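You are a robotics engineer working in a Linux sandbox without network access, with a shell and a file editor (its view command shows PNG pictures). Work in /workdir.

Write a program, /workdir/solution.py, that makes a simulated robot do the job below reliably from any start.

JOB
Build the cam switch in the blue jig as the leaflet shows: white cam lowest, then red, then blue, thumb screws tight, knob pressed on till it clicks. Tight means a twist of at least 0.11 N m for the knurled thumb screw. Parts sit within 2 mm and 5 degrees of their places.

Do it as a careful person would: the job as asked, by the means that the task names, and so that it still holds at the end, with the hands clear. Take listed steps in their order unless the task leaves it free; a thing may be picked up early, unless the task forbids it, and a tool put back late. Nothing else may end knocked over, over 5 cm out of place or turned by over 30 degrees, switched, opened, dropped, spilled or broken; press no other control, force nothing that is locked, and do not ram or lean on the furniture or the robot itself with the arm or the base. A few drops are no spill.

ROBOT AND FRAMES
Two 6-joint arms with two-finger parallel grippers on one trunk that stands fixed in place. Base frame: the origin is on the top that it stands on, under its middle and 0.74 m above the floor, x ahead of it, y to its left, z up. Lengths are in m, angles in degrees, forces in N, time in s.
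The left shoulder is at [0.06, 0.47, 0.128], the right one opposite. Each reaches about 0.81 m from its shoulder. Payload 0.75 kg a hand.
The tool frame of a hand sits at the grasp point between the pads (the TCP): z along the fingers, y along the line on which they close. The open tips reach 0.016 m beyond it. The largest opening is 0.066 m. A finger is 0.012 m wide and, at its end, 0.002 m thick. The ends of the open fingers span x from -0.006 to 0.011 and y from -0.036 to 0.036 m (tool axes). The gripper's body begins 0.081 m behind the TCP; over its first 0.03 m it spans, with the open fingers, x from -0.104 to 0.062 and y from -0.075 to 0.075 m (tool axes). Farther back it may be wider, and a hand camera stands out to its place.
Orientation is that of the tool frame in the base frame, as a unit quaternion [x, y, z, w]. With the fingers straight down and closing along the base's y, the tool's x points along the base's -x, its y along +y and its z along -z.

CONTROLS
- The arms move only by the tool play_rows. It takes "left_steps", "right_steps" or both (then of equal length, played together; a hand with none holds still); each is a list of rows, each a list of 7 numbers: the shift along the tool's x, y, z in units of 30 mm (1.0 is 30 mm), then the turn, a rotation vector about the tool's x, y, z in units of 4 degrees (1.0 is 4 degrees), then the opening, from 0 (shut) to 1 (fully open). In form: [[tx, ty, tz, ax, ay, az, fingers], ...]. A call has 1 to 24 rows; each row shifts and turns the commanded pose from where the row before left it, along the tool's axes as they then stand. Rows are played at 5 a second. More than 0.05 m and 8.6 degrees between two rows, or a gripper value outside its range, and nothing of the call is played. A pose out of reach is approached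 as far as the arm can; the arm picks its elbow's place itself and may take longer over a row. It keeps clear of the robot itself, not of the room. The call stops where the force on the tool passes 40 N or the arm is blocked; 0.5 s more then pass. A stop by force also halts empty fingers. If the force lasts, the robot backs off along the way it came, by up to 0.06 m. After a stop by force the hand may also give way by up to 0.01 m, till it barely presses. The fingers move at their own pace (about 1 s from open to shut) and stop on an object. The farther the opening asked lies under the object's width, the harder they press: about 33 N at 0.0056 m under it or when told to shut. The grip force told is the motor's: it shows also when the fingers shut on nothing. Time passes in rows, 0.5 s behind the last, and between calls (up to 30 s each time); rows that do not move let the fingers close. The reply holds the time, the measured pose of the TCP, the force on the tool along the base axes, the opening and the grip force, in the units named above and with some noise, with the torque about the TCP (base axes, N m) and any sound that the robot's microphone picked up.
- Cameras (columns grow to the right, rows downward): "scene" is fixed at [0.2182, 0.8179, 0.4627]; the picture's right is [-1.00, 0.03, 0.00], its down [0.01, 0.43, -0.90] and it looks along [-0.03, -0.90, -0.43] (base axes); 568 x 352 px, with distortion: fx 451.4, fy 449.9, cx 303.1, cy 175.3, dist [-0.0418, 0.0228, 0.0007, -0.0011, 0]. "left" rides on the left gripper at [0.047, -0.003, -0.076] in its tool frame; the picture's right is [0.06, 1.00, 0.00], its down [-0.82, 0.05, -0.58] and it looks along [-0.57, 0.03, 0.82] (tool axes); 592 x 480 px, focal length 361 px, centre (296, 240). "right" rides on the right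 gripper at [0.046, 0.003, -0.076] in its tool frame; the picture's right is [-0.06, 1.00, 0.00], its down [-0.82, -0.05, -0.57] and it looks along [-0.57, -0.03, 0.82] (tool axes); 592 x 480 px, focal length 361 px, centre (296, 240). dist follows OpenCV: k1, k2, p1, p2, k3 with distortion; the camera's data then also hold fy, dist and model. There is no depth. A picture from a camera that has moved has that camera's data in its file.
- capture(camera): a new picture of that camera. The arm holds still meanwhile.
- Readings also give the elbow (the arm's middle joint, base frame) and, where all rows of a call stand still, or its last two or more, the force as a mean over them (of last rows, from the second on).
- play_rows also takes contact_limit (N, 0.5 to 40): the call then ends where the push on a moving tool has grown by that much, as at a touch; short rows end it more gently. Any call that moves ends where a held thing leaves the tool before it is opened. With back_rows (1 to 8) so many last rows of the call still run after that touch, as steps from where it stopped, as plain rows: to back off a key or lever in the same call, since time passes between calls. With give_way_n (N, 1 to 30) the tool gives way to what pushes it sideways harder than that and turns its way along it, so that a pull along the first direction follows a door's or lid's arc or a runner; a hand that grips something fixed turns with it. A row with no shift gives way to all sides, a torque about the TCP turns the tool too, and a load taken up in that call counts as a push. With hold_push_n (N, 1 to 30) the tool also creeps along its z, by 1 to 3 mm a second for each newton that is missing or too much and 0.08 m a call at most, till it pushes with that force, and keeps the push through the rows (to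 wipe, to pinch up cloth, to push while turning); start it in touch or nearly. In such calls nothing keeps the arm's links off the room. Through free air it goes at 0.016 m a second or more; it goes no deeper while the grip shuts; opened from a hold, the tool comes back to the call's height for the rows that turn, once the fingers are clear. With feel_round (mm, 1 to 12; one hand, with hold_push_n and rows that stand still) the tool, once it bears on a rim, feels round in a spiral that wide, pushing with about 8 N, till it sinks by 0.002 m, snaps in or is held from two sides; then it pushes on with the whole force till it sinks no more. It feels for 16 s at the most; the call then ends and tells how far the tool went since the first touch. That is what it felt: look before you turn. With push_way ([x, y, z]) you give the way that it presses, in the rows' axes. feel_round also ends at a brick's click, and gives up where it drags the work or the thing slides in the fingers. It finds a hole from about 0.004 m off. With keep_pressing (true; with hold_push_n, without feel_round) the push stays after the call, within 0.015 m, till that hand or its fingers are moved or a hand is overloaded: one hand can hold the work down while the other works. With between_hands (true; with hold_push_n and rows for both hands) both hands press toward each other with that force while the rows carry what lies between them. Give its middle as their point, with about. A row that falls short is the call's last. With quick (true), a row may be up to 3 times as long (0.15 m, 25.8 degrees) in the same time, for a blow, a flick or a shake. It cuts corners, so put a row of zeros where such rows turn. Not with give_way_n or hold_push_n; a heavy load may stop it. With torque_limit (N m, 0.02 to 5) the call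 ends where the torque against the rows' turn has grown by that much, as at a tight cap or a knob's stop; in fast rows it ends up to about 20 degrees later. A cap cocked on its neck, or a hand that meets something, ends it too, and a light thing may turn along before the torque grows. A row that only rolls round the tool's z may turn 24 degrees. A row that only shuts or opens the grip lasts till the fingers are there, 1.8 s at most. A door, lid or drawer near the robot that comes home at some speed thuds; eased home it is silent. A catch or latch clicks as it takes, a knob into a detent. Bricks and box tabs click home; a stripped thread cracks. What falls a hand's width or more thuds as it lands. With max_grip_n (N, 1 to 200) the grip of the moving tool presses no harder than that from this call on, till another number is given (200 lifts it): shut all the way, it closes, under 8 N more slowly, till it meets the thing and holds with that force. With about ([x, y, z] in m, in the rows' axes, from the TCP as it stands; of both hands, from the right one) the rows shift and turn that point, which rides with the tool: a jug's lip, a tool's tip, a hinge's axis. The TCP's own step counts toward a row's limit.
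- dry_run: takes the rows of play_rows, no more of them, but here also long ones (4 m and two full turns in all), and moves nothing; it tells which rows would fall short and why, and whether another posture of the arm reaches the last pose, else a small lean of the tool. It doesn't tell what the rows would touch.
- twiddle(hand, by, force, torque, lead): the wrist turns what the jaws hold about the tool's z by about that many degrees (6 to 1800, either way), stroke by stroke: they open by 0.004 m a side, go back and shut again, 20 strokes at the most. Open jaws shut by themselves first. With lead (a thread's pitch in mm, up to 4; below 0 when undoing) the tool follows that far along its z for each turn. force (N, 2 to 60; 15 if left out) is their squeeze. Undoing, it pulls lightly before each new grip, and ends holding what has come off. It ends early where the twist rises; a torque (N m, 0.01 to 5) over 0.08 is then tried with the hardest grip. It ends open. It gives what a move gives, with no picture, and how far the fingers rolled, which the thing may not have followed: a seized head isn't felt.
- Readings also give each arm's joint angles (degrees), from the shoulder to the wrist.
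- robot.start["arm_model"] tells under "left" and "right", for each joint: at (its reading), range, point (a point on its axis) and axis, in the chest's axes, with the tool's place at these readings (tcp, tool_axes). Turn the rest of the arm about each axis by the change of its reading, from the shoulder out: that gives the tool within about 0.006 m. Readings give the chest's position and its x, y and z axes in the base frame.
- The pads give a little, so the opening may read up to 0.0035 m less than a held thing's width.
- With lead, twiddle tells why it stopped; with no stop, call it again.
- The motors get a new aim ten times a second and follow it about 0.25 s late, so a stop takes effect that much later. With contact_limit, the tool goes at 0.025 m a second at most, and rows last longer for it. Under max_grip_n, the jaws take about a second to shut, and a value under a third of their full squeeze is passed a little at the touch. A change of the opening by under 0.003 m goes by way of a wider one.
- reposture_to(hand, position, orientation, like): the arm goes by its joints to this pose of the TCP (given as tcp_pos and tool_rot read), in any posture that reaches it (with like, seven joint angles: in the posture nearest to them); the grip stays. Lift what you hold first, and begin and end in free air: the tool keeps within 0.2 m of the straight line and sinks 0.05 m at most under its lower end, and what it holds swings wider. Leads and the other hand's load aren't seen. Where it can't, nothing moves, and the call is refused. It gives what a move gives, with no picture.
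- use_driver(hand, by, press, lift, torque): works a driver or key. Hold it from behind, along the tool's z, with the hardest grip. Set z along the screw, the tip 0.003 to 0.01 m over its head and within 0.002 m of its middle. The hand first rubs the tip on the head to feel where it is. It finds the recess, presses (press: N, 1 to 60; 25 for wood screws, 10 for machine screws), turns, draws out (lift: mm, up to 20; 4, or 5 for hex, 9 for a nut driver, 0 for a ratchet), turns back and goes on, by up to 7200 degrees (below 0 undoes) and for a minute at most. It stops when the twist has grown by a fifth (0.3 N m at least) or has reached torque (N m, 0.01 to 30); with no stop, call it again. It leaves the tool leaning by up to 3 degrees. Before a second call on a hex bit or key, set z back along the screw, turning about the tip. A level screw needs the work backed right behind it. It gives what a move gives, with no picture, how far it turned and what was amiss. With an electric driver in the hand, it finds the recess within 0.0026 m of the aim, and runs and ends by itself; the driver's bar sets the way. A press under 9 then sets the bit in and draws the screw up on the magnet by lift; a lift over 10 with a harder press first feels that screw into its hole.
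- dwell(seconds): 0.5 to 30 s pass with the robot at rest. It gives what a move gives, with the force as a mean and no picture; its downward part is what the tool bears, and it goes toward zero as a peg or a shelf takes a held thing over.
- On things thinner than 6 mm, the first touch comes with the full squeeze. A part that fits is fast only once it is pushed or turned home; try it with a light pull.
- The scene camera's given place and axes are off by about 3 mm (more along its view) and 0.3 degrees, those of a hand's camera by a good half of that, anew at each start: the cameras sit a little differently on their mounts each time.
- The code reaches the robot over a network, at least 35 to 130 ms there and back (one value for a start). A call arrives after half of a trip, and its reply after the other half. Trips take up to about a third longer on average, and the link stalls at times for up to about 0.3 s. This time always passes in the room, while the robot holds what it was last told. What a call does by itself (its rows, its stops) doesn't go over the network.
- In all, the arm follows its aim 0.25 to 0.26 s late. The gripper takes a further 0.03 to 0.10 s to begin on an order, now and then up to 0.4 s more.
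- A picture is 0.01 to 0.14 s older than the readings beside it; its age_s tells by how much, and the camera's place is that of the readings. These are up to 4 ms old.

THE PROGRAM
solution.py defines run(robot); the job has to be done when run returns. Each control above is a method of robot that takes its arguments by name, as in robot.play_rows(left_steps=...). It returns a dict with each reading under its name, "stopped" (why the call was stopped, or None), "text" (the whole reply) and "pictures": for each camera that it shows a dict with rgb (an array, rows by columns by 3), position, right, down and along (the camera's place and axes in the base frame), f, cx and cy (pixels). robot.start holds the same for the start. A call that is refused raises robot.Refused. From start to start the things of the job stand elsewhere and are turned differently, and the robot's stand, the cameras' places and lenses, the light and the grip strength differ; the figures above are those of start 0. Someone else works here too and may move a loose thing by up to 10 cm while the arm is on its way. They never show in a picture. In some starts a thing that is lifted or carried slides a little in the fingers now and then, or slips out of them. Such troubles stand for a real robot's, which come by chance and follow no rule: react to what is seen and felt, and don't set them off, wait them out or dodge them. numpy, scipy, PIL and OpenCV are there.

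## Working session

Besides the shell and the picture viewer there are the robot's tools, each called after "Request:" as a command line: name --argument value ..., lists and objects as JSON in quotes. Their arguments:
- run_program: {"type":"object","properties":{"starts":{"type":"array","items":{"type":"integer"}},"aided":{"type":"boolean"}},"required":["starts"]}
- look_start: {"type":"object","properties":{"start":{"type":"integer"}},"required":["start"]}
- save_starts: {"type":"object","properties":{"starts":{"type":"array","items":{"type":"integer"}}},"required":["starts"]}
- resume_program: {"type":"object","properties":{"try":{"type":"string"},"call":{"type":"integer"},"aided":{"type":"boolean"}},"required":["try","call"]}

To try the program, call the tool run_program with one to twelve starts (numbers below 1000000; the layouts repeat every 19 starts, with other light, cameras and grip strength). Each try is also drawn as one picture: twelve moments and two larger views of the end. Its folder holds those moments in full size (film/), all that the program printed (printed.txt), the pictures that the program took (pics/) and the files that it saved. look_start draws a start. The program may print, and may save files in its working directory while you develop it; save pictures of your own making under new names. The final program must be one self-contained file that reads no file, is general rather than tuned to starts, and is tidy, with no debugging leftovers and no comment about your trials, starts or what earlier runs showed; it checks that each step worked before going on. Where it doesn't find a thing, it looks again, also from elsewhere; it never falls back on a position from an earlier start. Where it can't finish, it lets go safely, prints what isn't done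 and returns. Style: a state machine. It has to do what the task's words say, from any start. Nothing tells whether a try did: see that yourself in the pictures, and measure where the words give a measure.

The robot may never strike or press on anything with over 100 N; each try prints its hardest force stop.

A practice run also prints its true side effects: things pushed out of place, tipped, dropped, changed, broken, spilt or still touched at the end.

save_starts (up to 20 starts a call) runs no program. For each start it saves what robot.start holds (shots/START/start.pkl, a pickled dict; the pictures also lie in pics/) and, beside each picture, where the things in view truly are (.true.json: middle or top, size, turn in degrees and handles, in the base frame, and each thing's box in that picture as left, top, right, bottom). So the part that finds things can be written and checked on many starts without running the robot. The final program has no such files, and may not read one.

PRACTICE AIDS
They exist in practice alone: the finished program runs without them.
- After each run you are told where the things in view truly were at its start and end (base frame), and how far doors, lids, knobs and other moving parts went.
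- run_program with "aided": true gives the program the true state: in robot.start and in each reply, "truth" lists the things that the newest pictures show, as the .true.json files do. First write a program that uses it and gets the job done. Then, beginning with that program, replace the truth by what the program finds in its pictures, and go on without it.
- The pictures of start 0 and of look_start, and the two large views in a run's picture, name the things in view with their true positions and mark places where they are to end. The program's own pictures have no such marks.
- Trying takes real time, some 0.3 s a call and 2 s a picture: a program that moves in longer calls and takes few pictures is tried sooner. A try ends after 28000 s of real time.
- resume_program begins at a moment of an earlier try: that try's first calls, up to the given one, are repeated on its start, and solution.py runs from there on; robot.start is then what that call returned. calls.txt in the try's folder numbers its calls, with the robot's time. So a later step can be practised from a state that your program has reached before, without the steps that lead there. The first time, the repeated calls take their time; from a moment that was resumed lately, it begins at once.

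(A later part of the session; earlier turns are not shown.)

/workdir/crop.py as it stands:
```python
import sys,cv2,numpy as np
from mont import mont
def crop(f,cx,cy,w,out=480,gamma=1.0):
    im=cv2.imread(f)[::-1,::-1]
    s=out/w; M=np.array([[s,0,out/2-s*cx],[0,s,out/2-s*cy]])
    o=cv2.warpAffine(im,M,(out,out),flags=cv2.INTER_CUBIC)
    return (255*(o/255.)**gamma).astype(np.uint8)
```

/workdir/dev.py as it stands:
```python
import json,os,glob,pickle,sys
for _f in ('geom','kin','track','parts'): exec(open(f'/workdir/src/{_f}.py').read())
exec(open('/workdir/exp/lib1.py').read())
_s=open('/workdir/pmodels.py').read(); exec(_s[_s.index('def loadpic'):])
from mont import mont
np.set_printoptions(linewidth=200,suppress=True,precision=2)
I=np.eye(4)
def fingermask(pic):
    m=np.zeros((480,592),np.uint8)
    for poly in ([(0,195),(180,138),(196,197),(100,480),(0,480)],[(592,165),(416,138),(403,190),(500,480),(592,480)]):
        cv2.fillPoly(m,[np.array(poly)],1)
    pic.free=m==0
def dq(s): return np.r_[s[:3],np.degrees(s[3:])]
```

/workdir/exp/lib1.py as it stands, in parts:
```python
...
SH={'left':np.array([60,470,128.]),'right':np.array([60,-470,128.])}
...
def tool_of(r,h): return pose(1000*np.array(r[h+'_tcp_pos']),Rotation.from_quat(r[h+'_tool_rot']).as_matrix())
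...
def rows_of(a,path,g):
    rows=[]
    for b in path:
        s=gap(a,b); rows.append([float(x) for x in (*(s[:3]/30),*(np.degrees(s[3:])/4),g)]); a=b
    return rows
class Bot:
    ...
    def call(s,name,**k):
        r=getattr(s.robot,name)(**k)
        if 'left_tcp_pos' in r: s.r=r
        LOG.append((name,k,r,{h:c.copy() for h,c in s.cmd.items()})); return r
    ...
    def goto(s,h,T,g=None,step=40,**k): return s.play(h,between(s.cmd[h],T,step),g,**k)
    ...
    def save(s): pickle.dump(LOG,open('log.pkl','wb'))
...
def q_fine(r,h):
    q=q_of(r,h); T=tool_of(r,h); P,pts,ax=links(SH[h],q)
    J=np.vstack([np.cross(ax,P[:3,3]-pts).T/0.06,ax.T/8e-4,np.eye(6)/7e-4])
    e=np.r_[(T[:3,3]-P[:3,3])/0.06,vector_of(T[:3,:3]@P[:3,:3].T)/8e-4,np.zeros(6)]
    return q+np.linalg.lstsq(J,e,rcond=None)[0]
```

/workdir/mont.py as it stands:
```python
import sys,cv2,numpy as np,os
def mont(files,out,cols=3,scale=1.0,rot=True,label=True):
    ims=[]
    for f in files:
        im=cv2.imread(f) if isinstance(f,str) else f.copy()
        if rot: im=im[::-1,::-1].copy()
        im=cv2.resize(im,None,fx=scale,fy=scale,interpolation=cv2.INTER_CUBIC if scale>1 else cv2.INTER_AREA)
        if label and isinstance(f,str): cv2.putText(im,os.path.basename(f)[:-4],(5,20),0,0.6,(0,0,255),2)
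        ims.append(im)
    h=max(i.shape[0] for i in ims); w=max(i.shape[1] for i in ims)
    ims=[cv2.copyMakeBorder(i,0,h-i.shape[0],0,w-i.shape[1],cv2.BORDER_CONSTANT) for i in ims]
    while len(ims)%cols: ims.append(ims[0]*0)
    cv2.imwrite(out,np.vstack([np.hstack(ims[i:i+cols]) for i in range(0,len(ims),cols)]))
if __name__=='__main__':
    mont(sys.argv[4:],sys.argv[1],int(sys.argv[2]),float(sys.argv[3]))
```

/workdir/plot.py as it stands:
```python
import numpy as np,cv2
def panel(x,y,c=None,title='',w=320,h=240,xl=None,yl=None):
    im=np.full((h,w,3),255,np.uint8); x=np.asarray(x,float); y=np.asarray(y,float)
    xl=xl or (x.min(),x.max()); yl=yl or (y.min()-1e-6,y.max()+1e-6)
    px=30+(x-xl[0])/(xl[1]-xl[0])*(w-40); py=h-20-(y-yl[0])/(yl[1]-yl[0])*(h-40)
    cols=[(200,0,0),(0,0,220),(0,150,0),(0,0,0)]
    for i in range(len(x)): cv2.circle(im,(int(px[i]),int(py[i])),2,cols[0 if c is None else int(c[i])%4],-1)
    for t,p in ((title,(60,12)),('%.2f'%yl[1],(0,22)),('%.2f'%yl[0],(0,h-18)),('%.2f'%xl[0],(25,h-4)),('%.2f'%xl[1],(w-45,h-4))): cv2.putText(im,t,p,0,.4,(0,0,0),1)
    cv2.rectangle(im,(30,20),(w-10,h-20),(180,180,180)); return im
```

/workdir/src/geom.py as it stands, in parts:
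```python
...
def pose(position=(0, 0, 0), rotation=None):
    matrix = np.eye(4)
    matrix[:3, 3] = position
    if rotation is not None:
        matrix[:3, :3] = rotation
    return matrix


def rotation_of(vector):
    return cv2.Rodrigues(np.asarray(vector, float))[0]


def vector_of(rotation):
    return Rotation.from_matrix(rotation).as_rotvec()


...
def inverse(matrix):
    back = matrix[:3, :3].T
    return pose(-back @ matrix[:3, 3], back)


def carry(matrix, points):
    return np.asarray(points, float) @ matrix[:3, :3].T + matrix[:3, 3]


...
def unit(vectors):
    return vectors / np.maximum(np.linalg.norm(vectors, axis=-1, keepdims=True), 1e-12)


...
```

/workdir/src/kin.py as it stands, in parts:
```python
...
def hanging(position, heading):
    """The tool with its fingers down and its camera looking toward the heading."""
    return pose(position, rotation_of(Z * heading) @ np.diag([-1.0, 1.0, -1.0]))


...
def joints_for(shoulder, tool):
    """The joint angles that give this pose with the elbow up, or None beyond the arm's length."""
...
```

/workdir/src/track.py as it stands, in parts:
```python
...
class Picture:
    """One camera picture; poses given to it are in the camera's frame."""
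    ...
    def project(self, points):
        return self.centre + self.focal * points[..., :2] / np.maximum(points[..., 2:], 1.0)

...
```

View /workdir/v/a.png

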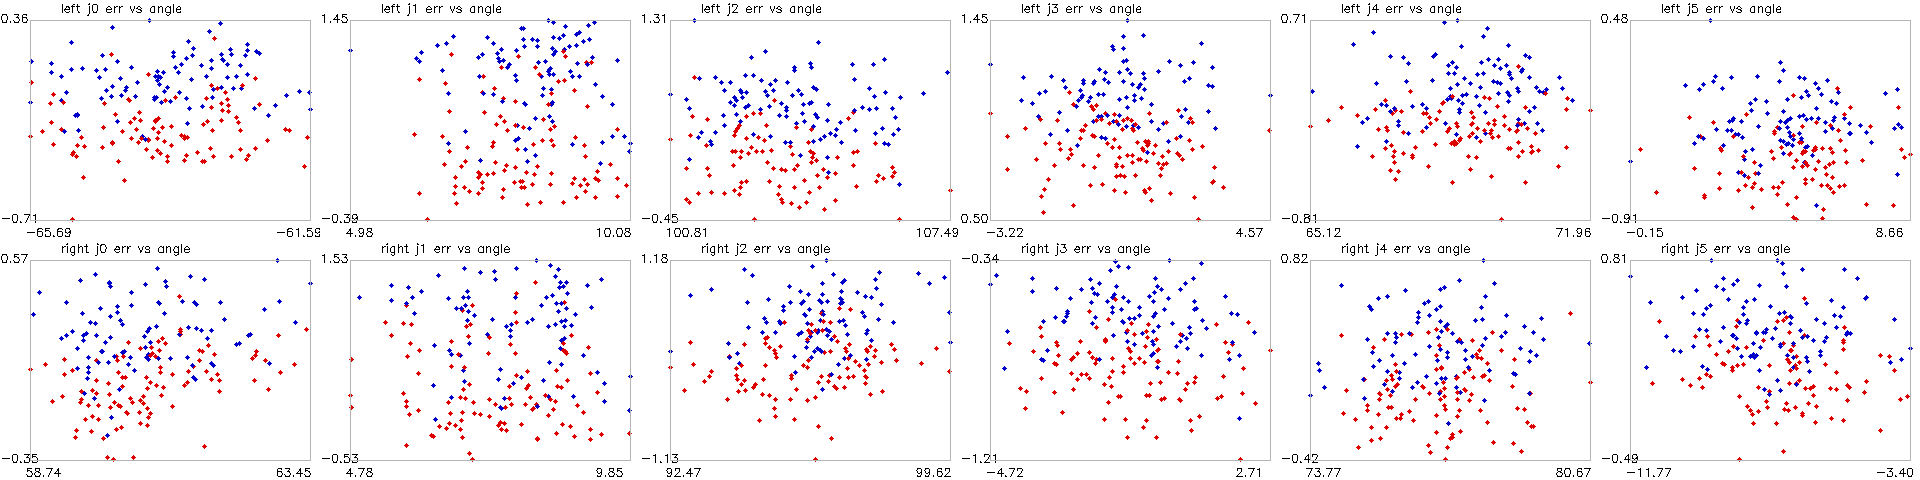

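```bash
cd /workdir && export PYTHONPATH=/workdir && cat > /tmp/a1.py <<'EOF'
from dev import *
from plot import panel
L=pickle.load(open('runs/007_start10/log.pkl','rb'))
h='right'
qc=np.degrees(np.array([joints_for(SH[h],l[3][h]) for l in L[4:]]))
qm=np.degrees(np.array([q_fine(l[2],h) for l in L[4:]]))
e=qm-qc; d=np.diff(qc,axis=0); m=np.diff(qm,axis=0)
for i in range(20,60): print(' | '.join('%5.2f %5.2f %5.2f'%(d[i,j],m[i,j],e[i+1,j]) for j in range(6)))
# correlation between joints of residuals
for h in ('left','right'):
    qc=np.degrees(np.array([joints_for(SH[h],l[3][h]) for l in L[4:]]))
    qm=np.degrees(np.array([q_fine(l[2],h) for l in L[4:]]))
    e=qm-qc; d=np.diff(qc,axis=0); m=np.diff(qm,axis=0)
    for j in range(6):
        A=np.c_[np.ones(len(d)),np.tanh(d/0.3),d,e[:-1]]
        c=np.linalg.lstsq(A,e[1:,j],rcond=None)[0]; print(h,j,c,np.std(e[1:,j]-A@c).round(3))
    ims=[]
    for j in range(6):
        ims.append(panel(d[:,j],m[:,j],np.arange(len(d))>=100,f'{h} j{j} moved vs asked',xl=(-1.5,1.5),yl=(-1.5,1.5),w=400,h=400))
    mont(ims,f'v/a_{h}.png',cols=3,scale=1,rot=False)
EOF
python3 /tmp/a1.py
```

```text
Traceback (most recent call last):
  File "/tmp/a1.py", line 1, in <module>
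    from dev import *
  File "/workdir/dev.py", line 2, in <module>
    for _f in ('geom','kin','track','parts'): exec(open(f'/workdir/src/{_f}.py').read())
                                              ~~~~^^^^^^^^^^^^^^^^^^^^^^^^^^^^^^^^^^^^^^
  File "<string>", line 1, in <module>
ModuleNotFoundError: No module named 'cv2'
```

View /workdir/v/a_right.png

```text
The path /workdir/v/a_right.png does not exist. Please provide a valid path.
```

```bash
cd /workdir && cat > _a.py <<'EOF'
from dev import *
from plot import panel
L=pickle.load(open('runs/007_start10/log.pkl','rb'))
for h in ('left','right'):
    qc=np.degrees(np.array([joints_for(SH[h],l[3][h]) for l in L[4:]]))
    qm=np.degrees(np.array([q_fine(l[2],h) for l in L[4:]]))
    e=qm-qc; d=np.diff(qc,axis=0); m=np.diff(qm,axis=0)
    for j in range(6):
        A=np.c_[np.ones(len(d)),np.tanh(d[:,j]/0.3),d[:,j],e[:-1,j]]
        c=np.linalg.lstsq(A,e[1:,j],rcond=None)[0]; r=e[1:,j]-A@c
        out=[]
        for x in (qc[1:,j],qm[1:,j]):
            f=np.linspace(0.3,15,3000); p=np.abs(np.exp(2j*np.pi*f[:,None]*x)@r)*2/len(r)
            out.append('per %.3f amp %.3f'%(1/f[p.argmax()],p.max()))
        print(h,j,'std %.3f'%r.std(),out, 'n1 %.3f n3 %.3f'%(r[:99].std(),r[100:].std()))
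EOF
python3 _a.py; cat exp/e4.py
```

```text
left 0 std 0.125 ['per 0.130 amp 0.052', 'per 3.333 amp 0.040'] n1 0.133 n3 0.117
left 1 std 0.203 ['per 0.420 amp 0.062', 'per 3.333 amp 0.075'] n1 0.213 n3 0.192
left 2 std 0.195 ['per 0.370 amp 0.063', 'per 0.173 amp 0.073'] n1 0.188 n3 0.195
left 3 std 0.122 ['per 0.086 amp 0.038', 'per 0.169 amp 0.038'] n1 0.121 n3 0.123
left 4 std 0.184 ['per 0.087 amp 0.049', 'per 0.113 amp 0.072'] n1 0.181 n3 0.177
left 5 std 0.185 ['per 0.125 amp 0.057', 'per 1.903 amp 0.064'] n1 0.183 n3 0.181
right 0 std 0.121 ['per 0.579 amp 0.041', 'per 2.394 amp 0.050'] n1 0.132 n3 0.104
right 1 std 0.214 ['per 0.106 amp 0.068', 'per 0.212 amp 0.072'] n1 0.221 n3 0.197
right 2 std 0.223 ['per 0.160 amp 0.072', 'per 0.288 amp 0.068'] n1 0.217 n3 0.208
right 3 std 0.120 ['per 0.137 amp 0.039', 'per 0.518 amp 0.046'] n1 0.125 n3 0.111
right 4 std 0.185 ['per 0.250 amp 0.063', 'per 1.818 amp 0.070'] n1 0.179 n3 0.185
right 5 std 0.184 ['per 0.397 amp 0.061', 'per 0.167 amp 0.071'] n1 0.183 n3 0.176
def run(robot):
    b=Bot(robot); h='right'
    print(b.ok(h,[hanging((20,-60,60),1.57)]))
    print(b.ok(h,[hanging((200,-200,160),1.0)]))
    b.goto(h,hanging((300,-330,120),0.5))
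    b.call('dwell',seconds=0.5)
    for g in (1,0.75,0.5,0.25,0.0):
        b.play(h,[b.cmd[h]],g); b.snap(h)
    b.play(h,[b.cmd[h]],1)
    for c,d in (((296,-182,15),135),((183,-86,20),140),((-22,-256,10),135)):
        for tilt,yaw in ((8,0),(35,-50),(35,50),(58,0)):
            T=b.view(h,c,tilt,yaw,d); q=joints_for(SH[h],T)
            if q is None or (q>JOINT_HIGH).any() or (q<JOINT_LOW).any(): print('skip',c,tilt); continue
            up=b.cmd[h].copy(); up[2,3]=max(up[2,3],100); U=T.copy(); U[2,3]=100
            t=b.ok(h,[up,U,T])['text']
            if 'short by' in t: print('skip',c,tilt,t[:100]); continue
            b.play(h,between(b.cmd[h],up)+between(up,U)+between(U,T)+[T]); b.snap(h)
    T=hanging((150,-40,130),1.4); b.goto(h,T); T=hanging((125,-20,70),1.4); b.goto(h,T)
    q0=joints_for(SH[h],T); st=np.radians([.15,.15,.15,.3,.25,.3])
    seq=list(range(1,9))+list(range(7,-9,-1))+list(range(-7,5))
    for i,k in enumerate(seq):
        b.play(h,[links(SH[h],q0+st*k*np.array([1,1,-1,1,1,1]))[0]])
        if i%3==1: b.snap(h)
    b.call('dwell',seconds=1); b.call('dwell',seconds=5); b.snap(h)
    b.save()
```

```bash
cd /workdir && cat > exp/e6.py <<'EOF'
def run(robot):
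    b=Bot(robot); rng=np.random.default_rng(1)
    base={'left':hanging((230,130,110),-1.2),'right':hanging((250,-130,150),1.2)}
    for h in base:
        U=base[h].copy(); U[2,3]=200; b.goto(h,U); b.goto(h,base[h])
    def both(offs,**kw):
        k={}
        for h in base:
            path=[pose(base[h][:3,3]+o,base[h][:3,:3]) for o in offs]
            k[h+'_steps']=rows_of(b.cmd[h],path,1.0); b.cmd[h]=path[-1]
        return b.call('play_rows',**k,**kw)
    O=np.zeros(3)
    for i in range(12): both([O])
    for i in range(4): b.call('dwell',seconds=0.5)
    for i in range(4): both([O]*5)
    for i in range(12): both([O+0.02*(i+1)])
    for i in range(8): both([O+Z*20]); both([O])
    for i in range(6): both([O+Z*20]); both([O+Z*k for k in range(18,-1,-2)])
    h='right'
    for i in range(6):
        r=b.call('reposture_to',hand=h,position=list(base[h][:3,3]/1000+Z*0.02*(i%2)),orientation=list(Rotation.from_matrix(base[h][:3,:3]).as_quat()))
    b.save()
EOF
cat src/geom.py src/kin.py src/track.py exp/lib1.py exp/e6.py > solution.py
```

```text
(no output)
```

Request:
run_program --starts '[10]'

```text
start 10: the program ran to its end; ended at 79 s after 70 calls; force stops 0; side effects: none; picture: runs/008_start10/film.png
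truly, at the start (base frame, m): switch foot middle [0.038, 0.14, 0.014], turned -113.0 degrees; contact deck middle [0.151, 0.158, 0.012], turned -120.0 degrees; white cam middle [0.071, -0.041, 0.013], turned -39.0 degrees; contact bridge middle [0.205, -0.075, 0.007], turned -114.0 degrees; contact bridge middle [0.154, -0.101, 0.007], turned -110.0 degrees; contact deck middle [0.135, 0.293, 0.012], turned -85.0 degrees; red cam middle [0.16, -0.162, 0.013], turned -143.0 degrees; contact bridge middle [0.119, -0.047, 0.007], turned -56.0 degrees; contact bridge middle [0.032, -0.086, 0.007], turned -85.0 degrees; contact deck middle [0.269, 0.119, 0.012], turned -70.0 degrees; blue cam middle [0.022, -0.187, 0.013], turned -53.0 degrees; contact bridge middle [0.078, -0.236, 0.007], turned -81.0 degrees; contact bridge middle [0.103, -0.152, 0.007], turned -66.0 degrees; detent housing middle [0.037, 0.28, 0.01], turned -102.0 degrees; star wheel middle [-0.014, -0.267, 0.02], turned -67.0 degrees; front plate middle [0.343, 0.31, 0.007], turned -90.0 degrees
truly, at the end (base frame, m): switch foot middle [0.038, 0.14, 0.014], turned -113.0 degrees; contact deck middle [0.151, 0.158, 0.012], turned -120.0 degrees; white cam middle [0.071, -0.041, 0.013], turned -39.0 degrees; contact bridge middle [0.205, -0.075, 0.007], turned -114.0 degrees; contact bridge middle [0.154, -0.101, 0.007], turned -110.0 degrees; contact deck middle [0.135, 0.293, 0.012], turned -85.0 degrees; red cam middle [0.16, -0.162, 0.013], turned -143.0 degrees; contact bridge middle [0.119, -0.047, 0.007], turned -56.0 degrees; contact bridge middle [0.032, -0.086, 0.007], turned -85.0 degrees; contact deck middle [0.269, 0.119, 0.012], turned -70.0 degrees; blue cam middle [0.022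, -0.187, 0.013], turned -53.0 degrees; contact bridge middle [0.078, -0.236, 0.007], turned -81.0 degrees; contact bridge middle [0.103, -0.152, 0.007], turned -66.0 degrees; detent housing middle [0.037, 0.28, 0.01], turned -102.0 degrees; star wheel middle [-0.014, -0.267, 0.02], turned -67.0 degrees; front plate middle [0.343, 0.31, 0.007], turned -90.0 degrees
```

```bash
cd /workdir && cat > _a.py <<'EOF'
from dev import *
L=pickle.load(open('runs/008_start10/log.pkl','rb'))
for i,l in enumerate(L):
    s='%2d %-10s %5.1f'%(i,l[0][:10],l[2]['time'])
    for h in ('right','left'):
        T=tool_of(l[2],h); e=np.degrees(q_fine(l[2],h)-joints_for(SH[h],l[3][h]))
        s+=' | '+' '.join('%6.1f'%x for x in T[:3,3])+' : '+' '.join('%5.2f'%x for x in e)
    print(s)
EOF
python3 _a.py
```

```text
 0 play_rows    2.7 |  349.9 -427.0  312.4 : -0.04 -0.02  0.03  0.02 -0.13 -0.03 |  229.1  130.7  195.2 : -0.52  0.27  0.58  0.85 -0.27 -0.75
 1 play_rows    3.9 |  349.9 -427.0  312.4 : -0.02 -0.04  0.06 -0.01 -0.17 -0.02 |  229.9  130.9  112.9 : -0.36 -0.21 -0.30  0.83  0.71 -0.55
 2 play_rows    6.3 |  248.8 -137.1  197.3 : -0.01 -0.60  1.31 -0.68  0.28  0.27 |  229.8  131.0  111.9 : -0.39 -0.21 -0.10  0.88  0.45 -0.57
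 3 play_rows    7.4 |  252.1 -131.1  153.2 :  0.01 -0.04 -0.57 -0.71  0.74  0.26 |  229.8  131.2  111.7 : -0.38 -0.20 -0.07  0.88  0.45 -0.57
 4 play_rows    8.2 |  251.4 -130.6  151.8 :  0.12  0.05 -0.41 -0.69  0.51  0.30 |  229.8  131.2  111.6 : -0.37 -0.18 -0.08  0.86  0.47 -0.56
 5 play_rows    9.1 |  251.4 -130.7  151.6 :  0.11  0.06 -0.39 -0.69  0.50  0.30 |  229.8  131.3  111.4 : -0.36 -0.17 -0.06  0.87  0.46 -0.56
 6 play_rows    9.9 |  251.3 -130.7  151.4 :  0.10  0.06 -0.35 -0.63  0.48  0.29 |  230.0  131.3  111.2 : -0.34 -0.15 -0.03  0.88  0.41 -0.55
 7 play_rows   10.8 |  251.2 -130.9  151.2 :  0.11  0.07 -0.32 -0.67  0.50  0.30 |  230.1  131.4  111.1 : -0.33 -0.15 -0.02  0.88  0.40 -0.55
 8 play_rows   11.7 |  251.1 -130.9  151.1 :  0.14  0.05 -0.28 -0.68  0.45  0.31 |  230.1  131.4  110.9 : -0.33 -0.12 -0.02  0.88  0.39 -0.55
 9 play_rows   12.5 |  251.0 -131.0  150.9 :  0.14  0.06 -0.25 -0.68  0.45  0.31 |  230.1  131.5  110.8 : -0.32 -0.10 -0.02  0.88  0.43 -0.54
10 play_rows   13.4 |  251.0 -131.0  150.7 :  0.14  0.08 -0.24 -0.68  0.43  0.32 |  230.1  131.6  110.7 : -0.31 -0.08 -0.03  0.88  0.45 -0.54
11 play_rows   14.3 |  250.9 -130.8  150.6 :  0.15  0.09 -0.24 -0.66  0.42  0.32 |  230.1  131.7  110.5 : -0.31 -0.07 -0.01  0.88  0.44 -0.54
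12 play_rows   15.1 |  250.9 -130.9  150.4 :  0.15  0.11 -0.22 -0.66  0.41  0.32 |  230.1  131.8  110.4 : -0.30 -0.06  0.01  0.89  0.44 -0.54
13 play_rows   15.9 |  250.9 -130.9  150.3 :  0.15  0.11 -0.21 -0.66  0.40  0.32 |  230.1  131.8  110.3 : -0.30 -0.05  0.01  0.89  0.43 -0.54
14 play_rows   16.8 |  250.8 -130.9  150.2 :  0.16  0.14 -0.22 -0.65  0.42  0.32 |  230.1  131.9  110.2 : -0.30 -0.07  0.06  0.89  0.40 -0.54
15 play_rows   17.6 |  250.8 -130.9  150.1 :  0.16  0.15 -0.21 -0.65  0.41  0.32 |  230.2  131.9  110.1 : -0.28 -0.05  0.05  0.89  0.39 -0.53
16 dwell       18.8 |  250.6 -131.1  149.9 :  0.17  0.14 -0.16 -0.65  0.42  0.32 |  230.2  131.9  110.0 : -0.28 -0.06  0.09  0.89  0.34 -0.53
17 dwell       19.9 |  250.6 -131.2  149.8 :  0.18  0.16 -0.17 -0.69  0.46  0.27 |  230.1  132.0  109.9 : -0.29 -0.06  0.11  0.89  0.34 -0.53
18 dwell       21.0 |  250.6 -131.2  149.7 :  0.18  0.15 -0.14 -0.69  0.43  0.27 |  230.1  132.0  109.8 : -0.28 -0.04  0.10  0.87  0.36 -0.53
19 dwell       22.1 |  250.5 -131.2  149.5 :  0.19  0.17 -0.12 -0.69  0.42  0.27 |  230.1  132.1  109.7 : -0.28 -0.04  0.11  0.88  0.36 -0.53
20 play_rows   23.9 |  250.5 -131.2  149.4 :  0.19  0.18 -0.12 -0.69  0.41  0.27 |  230.2  132.1  109.6 : -0.27 -0.02  0.11  0.88  0.35 -0.52
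21 play_rows   25.5 |  250.3 -130.9  149.2 :  0.23  0.21 -0.13 -0.67  0.39  0.28 |  230.2  132.2  109.5 : -0.26 -0.02  0.13  0.88  0.35 -0.52
22 play_rows   27.2 |  250.3 -130.9  149.1 :  0.23  0.22 -0.12 -0.67  0.38  0.28 |  230.2  132.2  109.4 : -0.25  0.01  0.12  0.86  0.36 -0.58
23 play_rows   28.8 |  250.3 -130.9  149.0 :  0.23  0.25 -0.13 -0.67  0.39  0.28 |  230.4  132.3  109.5 : -0.22 -0.00  0.11  0.87  0.37 -0.57
24 play_rows   29.6 |  250.2 -130.9  148.9 :  0.25  0.25 -0.11 -0.68  0.38  0.35 |  230.4  132.4  109.5 : -0.22 -0.01  0.12  0.87  0.37 -0.57
25 play_rows   30.5 |  250.2 -130.9  148.8 :  0.25  0.24 -0.07 -0.68  0.33  0.35 |  230.4  132.4  109.4 : -0.22  0.01  0.13  0.87  0.36 -0.58
26 play_rows   31.4 |  250.2 -130.9  148.8 :  0.25  0.23 -0.06 -0.68  0.32  0.35 |  230.4  132.4  109.4 : -0.23  0.01  0.13  0.87  0.35 -0.58
27 play_rows   32.2 |  250.2 -130.9  148.7 :  0.25  0.24 -0.04 -0.68  0.31  0.35 |  230.4  132.4  109.3 : -0.23  0.02  0.13  0.87  0.34 -0.58
28 play_rows   33.0 |  250.2 -130.9  148.7 :  0.25  0.23 -0.03 -0.68  0.30  0.36 |  230.5  132.4  109.3 : -0.22  0.03  0.13  0.88  0.34 -0.58
29 play_rows   33.9 |  250.3 -131.0  148.7 :  0.24  0.23 -0.02 -0.69  0.30  0.35 |  230.5  132.4  109.3 : -0.23  0.03  0.13  0.88  0.33 -0.59
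30 play_rows   34.7 |  250.3 -131.0  148.7 :  0.24  0.22 -0.01 -0.69  0.30  0.35 |  230.5  132.4  109.2 : -0.25  0.06  0.12  0.91  0.34 -0.60
31 play_rows   35.6 |  250.2 -131.0  148.7 :  0.25  0.21  0.01 -0.68  0.29  0.36 |  230.5  132.5  109.2 : -0.25  0.05  0.13  0.91  0.34 -0.61
32 play_rows   36.4 |  250.2 -131.0  148.6 :  0.25  0.22  0.02 -0.68  0.28  0.36 |  230.5  132.5  109.2 : -0.25  0.05  0.13  0.91  0.34 -0.61
33 play_rows   37.3 |  250.2 -130.9  148.6 :  0.26  0.22  0.02 -0.68  0.27  0.36 |  230.5  132.5  109.1 : -0.25  0.05  0.16  0.91  0.30 -0.61
34 play_rows   38.1 |  250.2 -130.9  148.5 :  0.26  0.23  0.03 -0.68  0.26  0.36 |  230.5  132.5  109.1 : -0.26  0.05  0.16  0.91  0.30 -0.62
35 play_rows   39.0 |  250.2 -130.9  148.5 :  0.26  0.22  0.04 -0.68  0.25  0.36 |  230.6  132.5  109.1 : -0.25  0.06  0.16  0.92  0.29 -0.62
36 play_rows   39.8 |  249.5 -131.9  160.2 :  0.30  0.99  0.61 -0.73 -0.04  0.36 |  229.9  134.3  119.1 : -0.18  1.05  0.81  0.91 -0.10 -0.52
37 play_rows   40.7 |  252.2 -129.3  152.4 :  0.11  0.30 -0.86 -0.69  0.69  0.30 |  231.0  131.5  111.3 : -0.22 -0.16 -0.04  0.94  0.34 -0.58
38 play_rows   41.5 |  250.8 -131.6  159.8 :  0.13  1.07  0.58 -0.69 -0.24  0.30 |  230.1  134.3  117.9 : -0.15  1.11  0.98  0.90 -0.36 -0.40
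39 play_rows   42.4 |  251.8 -129.8  149.5 :  0.11  0.36 -0.38 -0.67  0.26  0.30 |  231.7  131.1  109.2 : -0.15  0.06  0.08  0.92 -0.06 -0.42
40 play_rows   43.2 |  251.1 -130.9  161.6 :  0.12  1.10  0.18 -0.65  0.05  0.29 |  230.5  133.7  117.7 : -0.14  1.26  0.81  0.91 -0.33 -0.40
41 play_rows   44.1 |  252.2 -130.0  150.6 :  0.06  0.36 -0.60 -0.68  0.54  0.15 |  232.0  130.7  111.5 : -0.14  0.02 -0.33  0.92  0.43 -0.41
42 play_rows   44.9 |  251.2 -131.4  161.0 :  0.08  1.08  0.33 -0.66 -0.03  0.19 |  230.9  132.9  118.8 : -0.14  1.27  0.56  0.92 -0.22 -0.47
43 play_rows   45.8 |  252.5 -129.9  150.9 :  0.05  0.33 -0.61 -0.72  0.48  0.22 |  231.9  130.7  110.8 : -0.15  0.07 -0.26  0.92  0.33 -0.42
44 play_rows   46.6 |  251.0 -131.9  160.6 :  0.08  1.09  0.39 -0.68  0.04  0.19 |  231.0  132.5  118.5 : -0.18  1.36  0.51  0.97 -0.27 -0.47
45 play_rows   47.4 |  252.4 -129.7  151.0 :  0.06  0.38 -0.71 -0.69  0.58  0.19 |  231.9  130.4  110.2 : -0.16  0.14 -0.23  0.90  0.21 -0.55
46 play_rows   48.2 |  251.3 -131.3  162.3 :  0.09  1.08  0.08 -0.70  0.25  0.20 |  231.2  132.1  119.0 : -0.19  1.38  0.38  0.99 -0.18 -0.53
47 play_rows   49.1 |  252.6 -129.4  152.4 :  0.05  0.36 -0.95 -0.69  0.80  0.19 |  231.9  130.0  110.0 : -0.19  0.24 -0.32  0.92  0.24 -0.57
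48 play_rows   49.9 |  251.7 -130.7  163.1 :  0.08  1.09 -0.09 -0.68  0.26  0.19 |  230.5  133.3  117.8 : -0.21  1.30  0.74  1.00 -0.31 -0.54
49 play_rows   50.8 |  252.1 -130.5  150.7 :  0.04  0.37 -0.63 -0.69  0.72  0.19 |  231.3  130.9  110.6 : -0.22  0.04 -0.17  0.93  0.33 -0.64
50 play_rows   51.6 |  250.6 -133.1  159.2 :  0.05  1.06  0.71 -0.68 -0.01  0.21 |  230.2  133.6  117.5 : -0.22  1.25  0.87  0.97 -0.40 -0.66
51 play_rows   52.5 |  251.6 -131.5  150.5 :  0.04  0.30 -0.50 -0.71  0.85  0.22 |  230.9  131.3  109.9 : -0.27  0.03 -0.01  0.98  0.24 -0.64
52 play_rows   53.3 |  250.4 -132.5  161.0 :  0.11  1.07  0.35 -0.68  0.34  0.26 |  229.6  134.9  117.1 : -0.24  1.06  1.20  1.02 -0.49 -0.64
53 play_rows   55.9 |  251.4 -130.7  149.9 :  0.10  0.29 -0.36 -0.67  0.50  0.30 |  231.1  131.3  111.5 : -0.25 -0.17 -0.08  0.98  0.32 -0.65
54 play_rows   56.8 |  250.4 -131.7  161.2 :  0.20  1.05  0.33 -0.73  0.16  0.36 |  229.9  133.8  118.5 : -0.25  1.08  0.88  0.99 -0.32 -0.56
55 play_rows   59.4 |  251.3 -130.1  150.8 :  0.16  0.26 -0.50 -0.67  0.54  0.38 |  232.6  130.2  110.6 : -0.10  0.16 -0.34  0.95  0.23 -0.35
56 play_rows   60.3 |  249.2 -133.1  158.0 :  0.21  1.03  0.98 -0.66 -0.16  0.36 |  231.4  132.7  118.1 : -0.11  1.40  0.53  0.98 -0.30 -0.34
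57 play_rows   62.9 |  250.8 -130.5  150.3 :  0.20  0.25 -0.39 -0.67  0.57  0.39 |  232.0  131.2  109.1 : -0.12  0.15 -0.01  0.97  0.07 -0.42
58 play_rows   63.8 |  250.8 -131.0  161.4 :  0.17  1.02  0.33 -0.67 -0.06  0.37 |  230.5  134.6  118.1 : -0.12  1.07  0.99  0.99 -0.35 -0.44
59 play_rows   66.4 |  251.3 -130.1  150.8 :  0.16  0.26 -0.50 -0.67  0.54  0.38 |  231.7  130.9  111.0 : -0.18 -0.04 -0.15  0.97  0.24 -0.57
60 play_rows   67.2 |  250.3 -131.8  161.6 :  0.19  0.98  0.34 -0.71  0.15  0.35 |  230.4  134.5  117.6 : -0.16  1.13  1.01  1.02 -0.39 -0.52
61 play_rows   69.9 |  251.5 -130.2  151.4 :  0.14  0.22 -0.56 -0.68  0.63  0.37 |  231.6  131.8  110.9 : -0.14 -0.13 -0.01  0.96  0.29 -0.55
62 play_rows   70.8 |  249.8 -132.0  161.4 :  0.23  1.00  0.37 -0.69  0.26  0.37 |  229.5  134.5  120.0 : -0.27  0.91  0.81  1.00  0.02 -0.56
63 play_rows   73.5 |  251.1 -130.5  150.0 :  0.16  0.22 -0.30 -0.67  0.40  0.38 |  231.3  130.1  110.8 : -0.29  0.08 -0.27  0.96  0.26 -0.67
64 reposture_  74.3 |  249.6 -131.0  148.4 :  0.18  0.23  0.01 -0.41  0.31  0.36 |  231.3  130.2  110.6 : -0.27  0.11 -0.26  0.95  0.28 -0.66
65 reposture_  75.2 |  248.5 -132.4  158.9 :  0.20  0.23 -2.03 -0.36  3.52  0.36 |  231.3  130.3  110.4 : -0.27  0.11 -0.22  0.95  0.24 -0.66
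66 reposture_  76.2 |  249.0 -129.7  149.3 :  0.18  0.23 -0.17 -0.06  0.32  0.21 |  231.2  130.5  110.3 : -0.27  0.10 -0.18  0.95  0.25 -0.66
67 reposture_  77.1 |  247.9 -132.0  158.0 :  0.12  0.26 -1.90 -0.00  3.33  0.19 |  231.2  130.6  110.1 : -0.26  0.11 -0.16  0.95  0.24 -0.66
68 reposture_  78.0 |  248.9 -130.3  148.0 :  0.11  0.28  0.02  0.01  0.23  0.18 |  231.2  130.7  110.0 : -0.27  0.13 -0.17  0.97  0.28 -0.66
69 reposture_  78.9 |  247.7 -132.1  158.0 :  0.14  0.27 -1.90  0.01  3.39  0.19 |  231.2  130.8  109.8 : -0.26  0.13 -0.13  0.97  0.24 -0.66
```

```bash
cd /workdir && ls runs/006_start0/pics | head -30; python3 mont.py v/a.png 3 1.0 $(ls runs/006_start0/pics/*right.png | sed -n 2,7p)
```

```text
000_left.json
000_left.png
000_right.json
000_right.png
000_scene.json
000_scene.png
006_right.json
006_right.png
008_right.json
008_right.png
011_right.json
011_right.png
013_right.json
013_right.png
015_right.json
015_right.png
020_right.json
020_right.png
023_right.json
023_right.png
027_right.json
027_right.png
030_right.json
030_right.png
034_right.json
034_right.png
037_right.json
037_right.png
041_right.json
041_right.png
```

View /workdir/v/a.png

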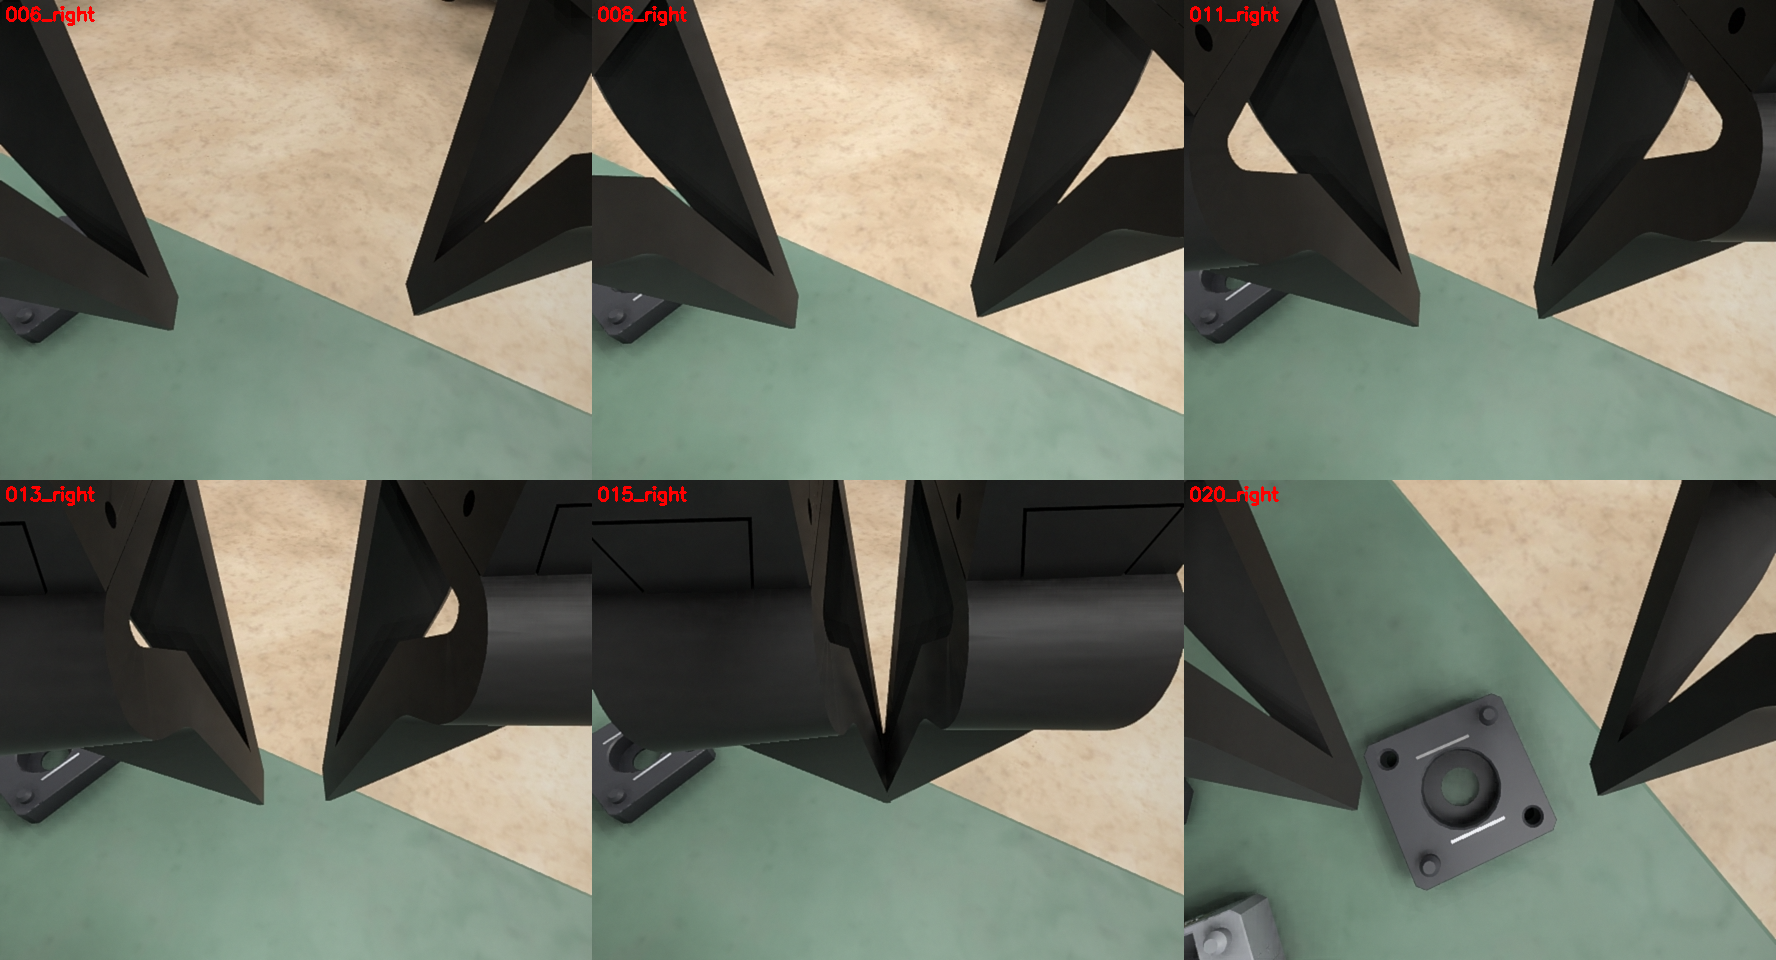

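```bash
cd /workdir && cat > _a.py <<'EOF'
from dev import *
L=pickle.load(open('runs/006_start0/log.pkl','rb'))
n=0
for i,l in enumerate(L):
    if l[0]=='capture' and n<5:
        n+=1; r=L[i-1][2]; pic=Picture(l[2]['pictures']['right'])
        M=inverse(tool_of(r,'right'))@pic.told
        print('width',r['right_gripper_width'],M[:3,3],pic.focal,pic.centre)
        g=cv2.GaussianBlur(pic.rgb[...,1],(0,0),0.7)
        m=(g<105).astype(np.uint8)
        for c in cv2.findContours(m,cv2.RETR_EXTERNAL,cv2.CHAIN_APPROX_NONE)[0]:
            if cv2.contourArea(c)>5000: print(cv2.approxPolyDP(c,1.5,True)[:,0].tolist())
print(M)
for s in range(19):
    st=pickle.load(open(f'shots/{s}/start.pkl','rb'))
    o=[]
    for h in ('left','right'):
        pic=Picture(st['pictures'][h]); M=inverse(tool_of(st,h))@pic.told
        o.append(f"{M[:3,3]} {np.degrees(vector_of(M[:3,:3]))} f{pic.focal:.0f} {pic.centre} {st['pictures'][h].get('dist')} tcp{tool_of(st,h)[:3,3].round()}")
    print(s,*o)
EOF
python3 _a.py
```

```text
width 0.0661 [ 45.79   2.4  -75.68] 360.9 [295.5 239.5]
[[177, 165], [171, 165], [0, 219], [0, 327], [21, 324], [101, 260], [106, 259], [28, 359], [0, 406], [0, 479], [150, 479], [141, 473], [101, 468], [99, 462], [185, 198]]
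[[574, 125], [563, 131], [548, 131], [537, 134], [515, 147], [500, 163], [480, 161], [424, 149], [418, 150], [413, 181], [537, 479], [591, 479], [591, 335], [525, 264], [535, 262], [591, 299], [591, 130]]
width 0.0502 [ 45.74   2.47 -75.69] 360.9 [295.5 239.5]
[[205, 163], [0, 232], [0, 331], [75, 322], [124, 276], [126, 277], [63, 365], [51, 385], [31, 429], [0, 398], [0, 479], [151, 479], [141, 476], [138, 470], [212, 196]]
[[580, 129], [556, 133], [528, 144], [523, 150], [518, 152], [515, 158], [507, 161], [503, 167], [498, 169], [498, 174], [482, 172], [394, 151], [389, 152], [386, 187], [490, 479], [591, 479], [591, 403], [555, 346], [495, 276], [496, 274], [529, 301], [591, 304], [591, 137]]
width 0.033 [ 45.86   2.53 -75.68] 360.9 [295.5 239.5]
[[236, 161], [225, 163], [30, 239], [0, 239], [0, 479], [181, 479], [241, 196]]
[[583, 129], [573, 128], [563, 132], [552, 132], [524, 143], [497, 163], [487, 173], [481, 183], [461, 180], [364, 153], [357, 154], [357, 192], [441, 479], [591, 479], [591, 134]]
width 0.017 [ 45.81   2.53 -75.58] 360.9 [295.5 239.5]
[[265, 159], [251, 163], [85, 235], [0, 235], [0, 479], [224, 479], [269, 191]]
[[583, 129], [553, 132], [527, 142], [495, 165], [477, 183], [469, 197], [335, 155], [328, 156], [329, 194], [395, 479], [591, 479], [591, 135]]
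width 0.0001 [ 45.85   2.38 -75.66] 360.9 [295.5 239.5]
[[591, 134], [582, 128], [574, 127], [564, 132], [551, 132], [542, 135], [517, 148], [473, 185], [466, 200], [468, 210], [460, 213], [441, 214], [300, 157], [294, 157], [149, 231], [71, 230], [49, 237], [39, 244], [22, 262], [8, 287], [0, 311], [0, 367], [7, 384], [0, 395], [0, 479], [277, 479], [295, 261], [300, 227], [341, 479], [591, 479], [591, 270], [573, 239], [574, 236], [591, 227]]
[[ -0.06  -0.82  -0.57  45.85]
 [  1.    -0.05  -0.03   2.38]
 [ -0.    -0.57   0.82 -75.66]
 [  0.     0.     0.     1.  ]]
0 [ 46.42  -2.69 -76.56] [-28.11 -26.36  83.68] f361 [295.5 239.5] None tcp[305. 373. 248.] [ 45.67   2.5  -75.97] [-26.94 -28.36  90.21] f361 [295.5 239.5] None tcp[ 395. -469.  203.]
1 [ 46.37  -2.49 -76.65] [-28.08 -26.48  83.67] f361 [295.5 239.5] None tcp[314. 421. 314.] [ 46.3    3.08 -75.89] [-27.   -28.52  90.26] f361 [295.5 239.5] None tcp[289.  -5. 213.]
2 [ 46.88  -2.79 -76.66] [-27.98 -26.45  83.7 ] f361 [295.5 239.5] None tcp[395. 427. 254.] [ 46.92   3.05 -75.77] [-26.87 -28.63  90.2 ] f361 [295.5 239.5] None tcp[ 395. -470.  203.]
3 [ 46.09  -2.75 -76.49] [-28.06 -26.42  83.57] f361 [295.5 239.5] None tcp[288.  -2. 213.] [ 46.26   3.04 -75.76] [-26.87 -28.39  90.21] f361 [295.5 239.5] None tcp[ 310. -394.  281.]
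4 [ 46.37  -2.44 -76.46] [-28.22 -26.51  83.64] f361 [295.5 239.5] None tcp[303. 330. 315.] [ 46.19   3.02 -75.58] [-27.07 -28.58  90.25] f361 [295.5 239.5] None tcp[289.   4. 214.]
5 [ 46.67  -3.04 -76.56] [-28.12 -26.36  83.69] f361 [295.5 239.5] None tcp[396. 469. 242.] [ 46.76   2.05 -75.64] [-26.86 -28.47  90.18] f361 [295.5 239.5] None tcp[ 325. -501.  248.]
6 [ 46.03  -3.05 -76.86] [-27.97 -26.5   83.59] f361 [295.5 239.5] None tcp[332. 473. 267.] [ 46.12   2.2  -75.78] [-26.92 -28.62  90.21] f361 [295.5 239.5] None tcp[ 395. -471.  203.]
7 [ 46.17  -2.79 -76.57] [-28.01 -26.3   83.68] f361 [295.5 239.5] None tcp[300. 292. 330.] [ 46.06   2.13 -75.77] [-26.77 -28.42  90.19] f361 [295.5 239.5] None tcp[ 395. -470.  203.]
8 [ 45.92  -2.49 -76.77] [-28.   -26.51  83.56] f361 [295.5 239.5] None tcp[328. 365. 290.] [ 46.4    3.23 -75.68] [-26.98 -28.54  90.15] f361 [295.5 239.5] None tcp[290.   8. 213.]
9 [ 47.06  -2.98 -76.46] [-28.18 -26.51  83.58] f361 [295.5 239.5] None tcp[290. 302. 341.] [ 46.77   2.26 -75.65] [-26.93 -28.64  90.12] f361 [295.5 239.5] None tcp[ 395. -469.  203.]
10 [ 46.17  -2.65 -76.37] [-28.09 -26.41  83.63] f361 [295.5 239.5] None tcp[395. 469. 204.] [ 45.86   2.99 -76.06] [-26.87 -28.48  90.18] f361 [295.5 239.5] None tcp[ 350. -427.  312.]
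11 [ 46.57  -2.73 -76.56] [-28.16 -26.44  83.57] f361 [295.5 239.5] None tcp[396. 470. 248.] [ 46.76   3.19 -75.55] [-26.99 -28.51  90.15] f361 [295.5 239.5] None tcp[ 364. -466.  253.]
12 [ 46.88  -2.95 -76.56] [-28.08 -26.54  83.6 ] f361 [295.5 239.5] None tcp[396. 471. 255.] [ 47.07   3.01 -75.83] [-26.85 -28.55  90.15] f361 [295.5 239.5] None tcp[ 353. -468.  259.]
13 [ 46.75  -3.15 -76.79] [-28.09 -26.4   83.56] f361 [295.5 239.5] None tcp[350.  40. 213.] [ 46.7    2.48 -75.77] [-26.84 -28.52  90.26] f361 [295.5 239.5] None tcp[ 343. -239.  253.]
14 [ 46.21  -3.08 -76.56] [-27.96 -26.42  83.52] f361 [295.5 239.5] None tcp[303. 289. 310.] [ 46.1    2.73 -75.76] [-26.82 -28.5   90.11] f361 [295.5 239.5] None tcp[ 396. -470.  204.]
15 [ 46.72  -3.13 -76.56] [-28.12 -26.4   83.62] f361 [295.5 239.5] None tcp[299. 292. 292.] [ 46.8    2.13 -75.46] [-26.87 -28.6   90.16] f361 [295.5 239.5] None tcp[ 395. -470.  203.]
16 [ 46.17  -2.79 -76.57] [-28.09 -26.51  83.67] f361 [295.5 239.5] None tcp[286. 306. 337.] [ 46.     2.67 -75.89] [-26.9  -28.52  90.22] f361 [295.5 239.5] None tcp[288.   4. 213.]
17 [ 46.77  -2.89 -76.35] [-28.06 -26.43  83.6 ] f361 [295.5 239.5] None tcp[254. 332. 338.] [ 46.55   2.43 -75.66] [-26.84 -28.49  90.27] f361 [295.5 239.5] None tcp[ 395. -470.  204.]
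18 [ 45.97  -2.65 -76.47] [-28.11 -26.44  83.54] f361 [295.5 239.5] None tcp[395. 470. 204.] [ 46.05   3.12 -75.97] [-26.91 -28.53  90.24] f361 [295.5 239.5] None tcp[ 357. -372.  304.]
```

```bash
cd /workdir && cat > _a.py <<'EOF'
from dev import *
from scipy.optimize import least_squares
L=pickle.load(open('runs/006_start0/log.pkl','rb'))
P=[]
for i,l in enumerate(L):
    if l[0]=='capture' and len(P)<5:
        r=L[i-1][2]; pic=Picture(l[2]['pictures']['right']); P.append((pic,r['right_gripper_width']*1000,inverse(tool_of(r,'right'))@pic.told))
M=P[0][2]
# vertices: far inner, pad back corner, tip corner, knee, outer
def verts(p): return p[:15].reshape(5,3)
p0=np.array([-15,1,-45, -6,0,14, 5,0,16, 20,15,-20, 20,50,-20, 0,0,0.])
def proj(p,k,s):
    pic,w,_=P[k]; V=verts(p).copy(); V[:,1]=s*(V[:,1]+w/2)
    return pic.project(carry(inverse(M@pose((0,p[15],0),rotation_of((p[16],0,p[17])))),V))
pts=[(0,-1,1,(185,198)),(1,-1,1,(212,196)),(2,-1,1,(241,195)),(3,-1,1,(269,191)),(0,1,1,(413,184)),(1,1,1,(385,187)),(2,1,1,(357,190)),(3,1,1,(329,191)),
 (0,-1,2,(177,164)),(1,-1,2,(205,163)),(2,-1,2,(236,161)),(3,-1,2,(265,159)),(4,-1,2,(295,157)),(0,1,2,(417,149)),(1,1,2,(388,151)),(2,1,2,(357,153)),(3,1,2,(328,155)),
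 (2,-1,3,(30,239)),(3,-1,3,(85,235)),(4,-1,3,(149,231)),(4,1,3,(441,214))]
lines=[(0,-1,0,(99,462)),(1,-1,0,(138,470)),(2,-1,0,(181,479)),(3,-1,0,(224,479)),(4,-1,0,(277,479)),(0,1,0,(537,479)),(1,1,0,(490,479)),(2,1,0,(441,479)),(3,1,0,(395,479)),(4,1,0,(341,479)),
 (0,-1,2,(0,219)),(1,-1,2,(0,232)),(0,1,2,(500,163)),(1,1,2,(482,172)),(2,1,2,(461,180)),(4,-1,3,(71,230)),(3,-1,3,(0,235)),(2,-1,3,(0,239))]
def res(p):
    r=[]
    for k,s,v,px in pts: r+=list(proj(p,k,s)[v]-px)
    for k,s,v,px in lines:
        q=proj(p,k,s); d=unit(q[v+1]-q[v]); r.append(d[0]*(px[1]-q[v][1])-d[1]*(px[0]-q[v][0]))
    return np.r_[r,(p-p0)[:15]*0.02,p[15]*.3,p[16:]*200]
s=least_squares(res,p0,loss='soft_l1'); print(verts(s.x),s.x[15],np.degrees(s.x[16:]),res(s.x)[:-18].round(1))
EOF
python3 _a.py
```

```text
[[-29.44   4.9  -40.18]
 [-12.44   0.39  12.72]
 [ -1.77   0.25  12.95]
 [ 10.86  19.74 -40.9 ]
 [  2.41  21.2  -28.46]] 10.675941801264937 [-0.06  0.24] [ 0.3  0.1 -0.1  0.5 -0.2 -0.1 -1.1  2.3  0.   1.   0.5 -0.4 -1.2 -1.7 -0.6 -1.1 -0.   0.   0.1 -0.7 -0.3 -0.5 -0.7 -0.2 -0.3 -0.1  0.2  0.5 -0.   0.3 -0.5  0.2 -0.5 -0.1 -0.2 -0.9  1.7 -0.  -1.6
  0.7 -0.2  1.7  0.2 -0.4 -1.9 -3.   2.7 -1.8 -1.1  0.9  1.8 -3.2 -0.8 -0.8 -1.9  0.2 -0.7  0.1 -0.2  0.5]
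```

```bash
cd /workdir && sed -i 's/pose((0,p\[15\],0),rotation_of((p\[16\],0,p\[17\])))/pose((p[15],0,0),rotation_of((0,p[16],p[17])))/' _a.py && python3 _a.py; python3 - <<'EOF'
from crop import *
import glob
fs=sorted(glob.glob('/workdir/runs/006_start0/pics/*right.png'))[1:6]
mont([crop(fs[3],296,280,160,gamma=.5),crop(fs[4],296,280,160,gamma=.5),crop(fs[0],170,280,160,gamma=.5),crop(fs[0],420,280,160,gamma=.5)],'/workdir/v/a.png',4,rot=False)
EOF
```

```text
[[-23.23   5.58 -41.97]
 [ -3.54   0.36  18.81]
 [  7.07   0.25  19.12]
 [ 19.56  19.86 -34.57]
 [ 11.48  21.31 -22.65]] -0.3318020514433897 [-0.13  0.26] [ 0.5  0.1  0.1  0.6  0.  -0.1 -0.9  2.3  0.3  0.9  0.7 -0.5 -1.  -1.8 -0.5 -1.2  0.1  0.1  0.3 -0.6 -0.2 -0.5 -0.5 -0.2 -0.2 -0.1  0.4  0.4  0.1  0.2 -0.3  0.1 -0.4 -0.1 -0.1 -0.9  1.3 -0.  -2.3
  0.7 -0.3  1.5  0.2 -0.4 -1.8 -2.9  2.9 -1.9 -1.1  1.   1.9 -3.1 -0.6 -0.7 -1.7  0.3 -0.6  0.1 -0.2  0.5]
```

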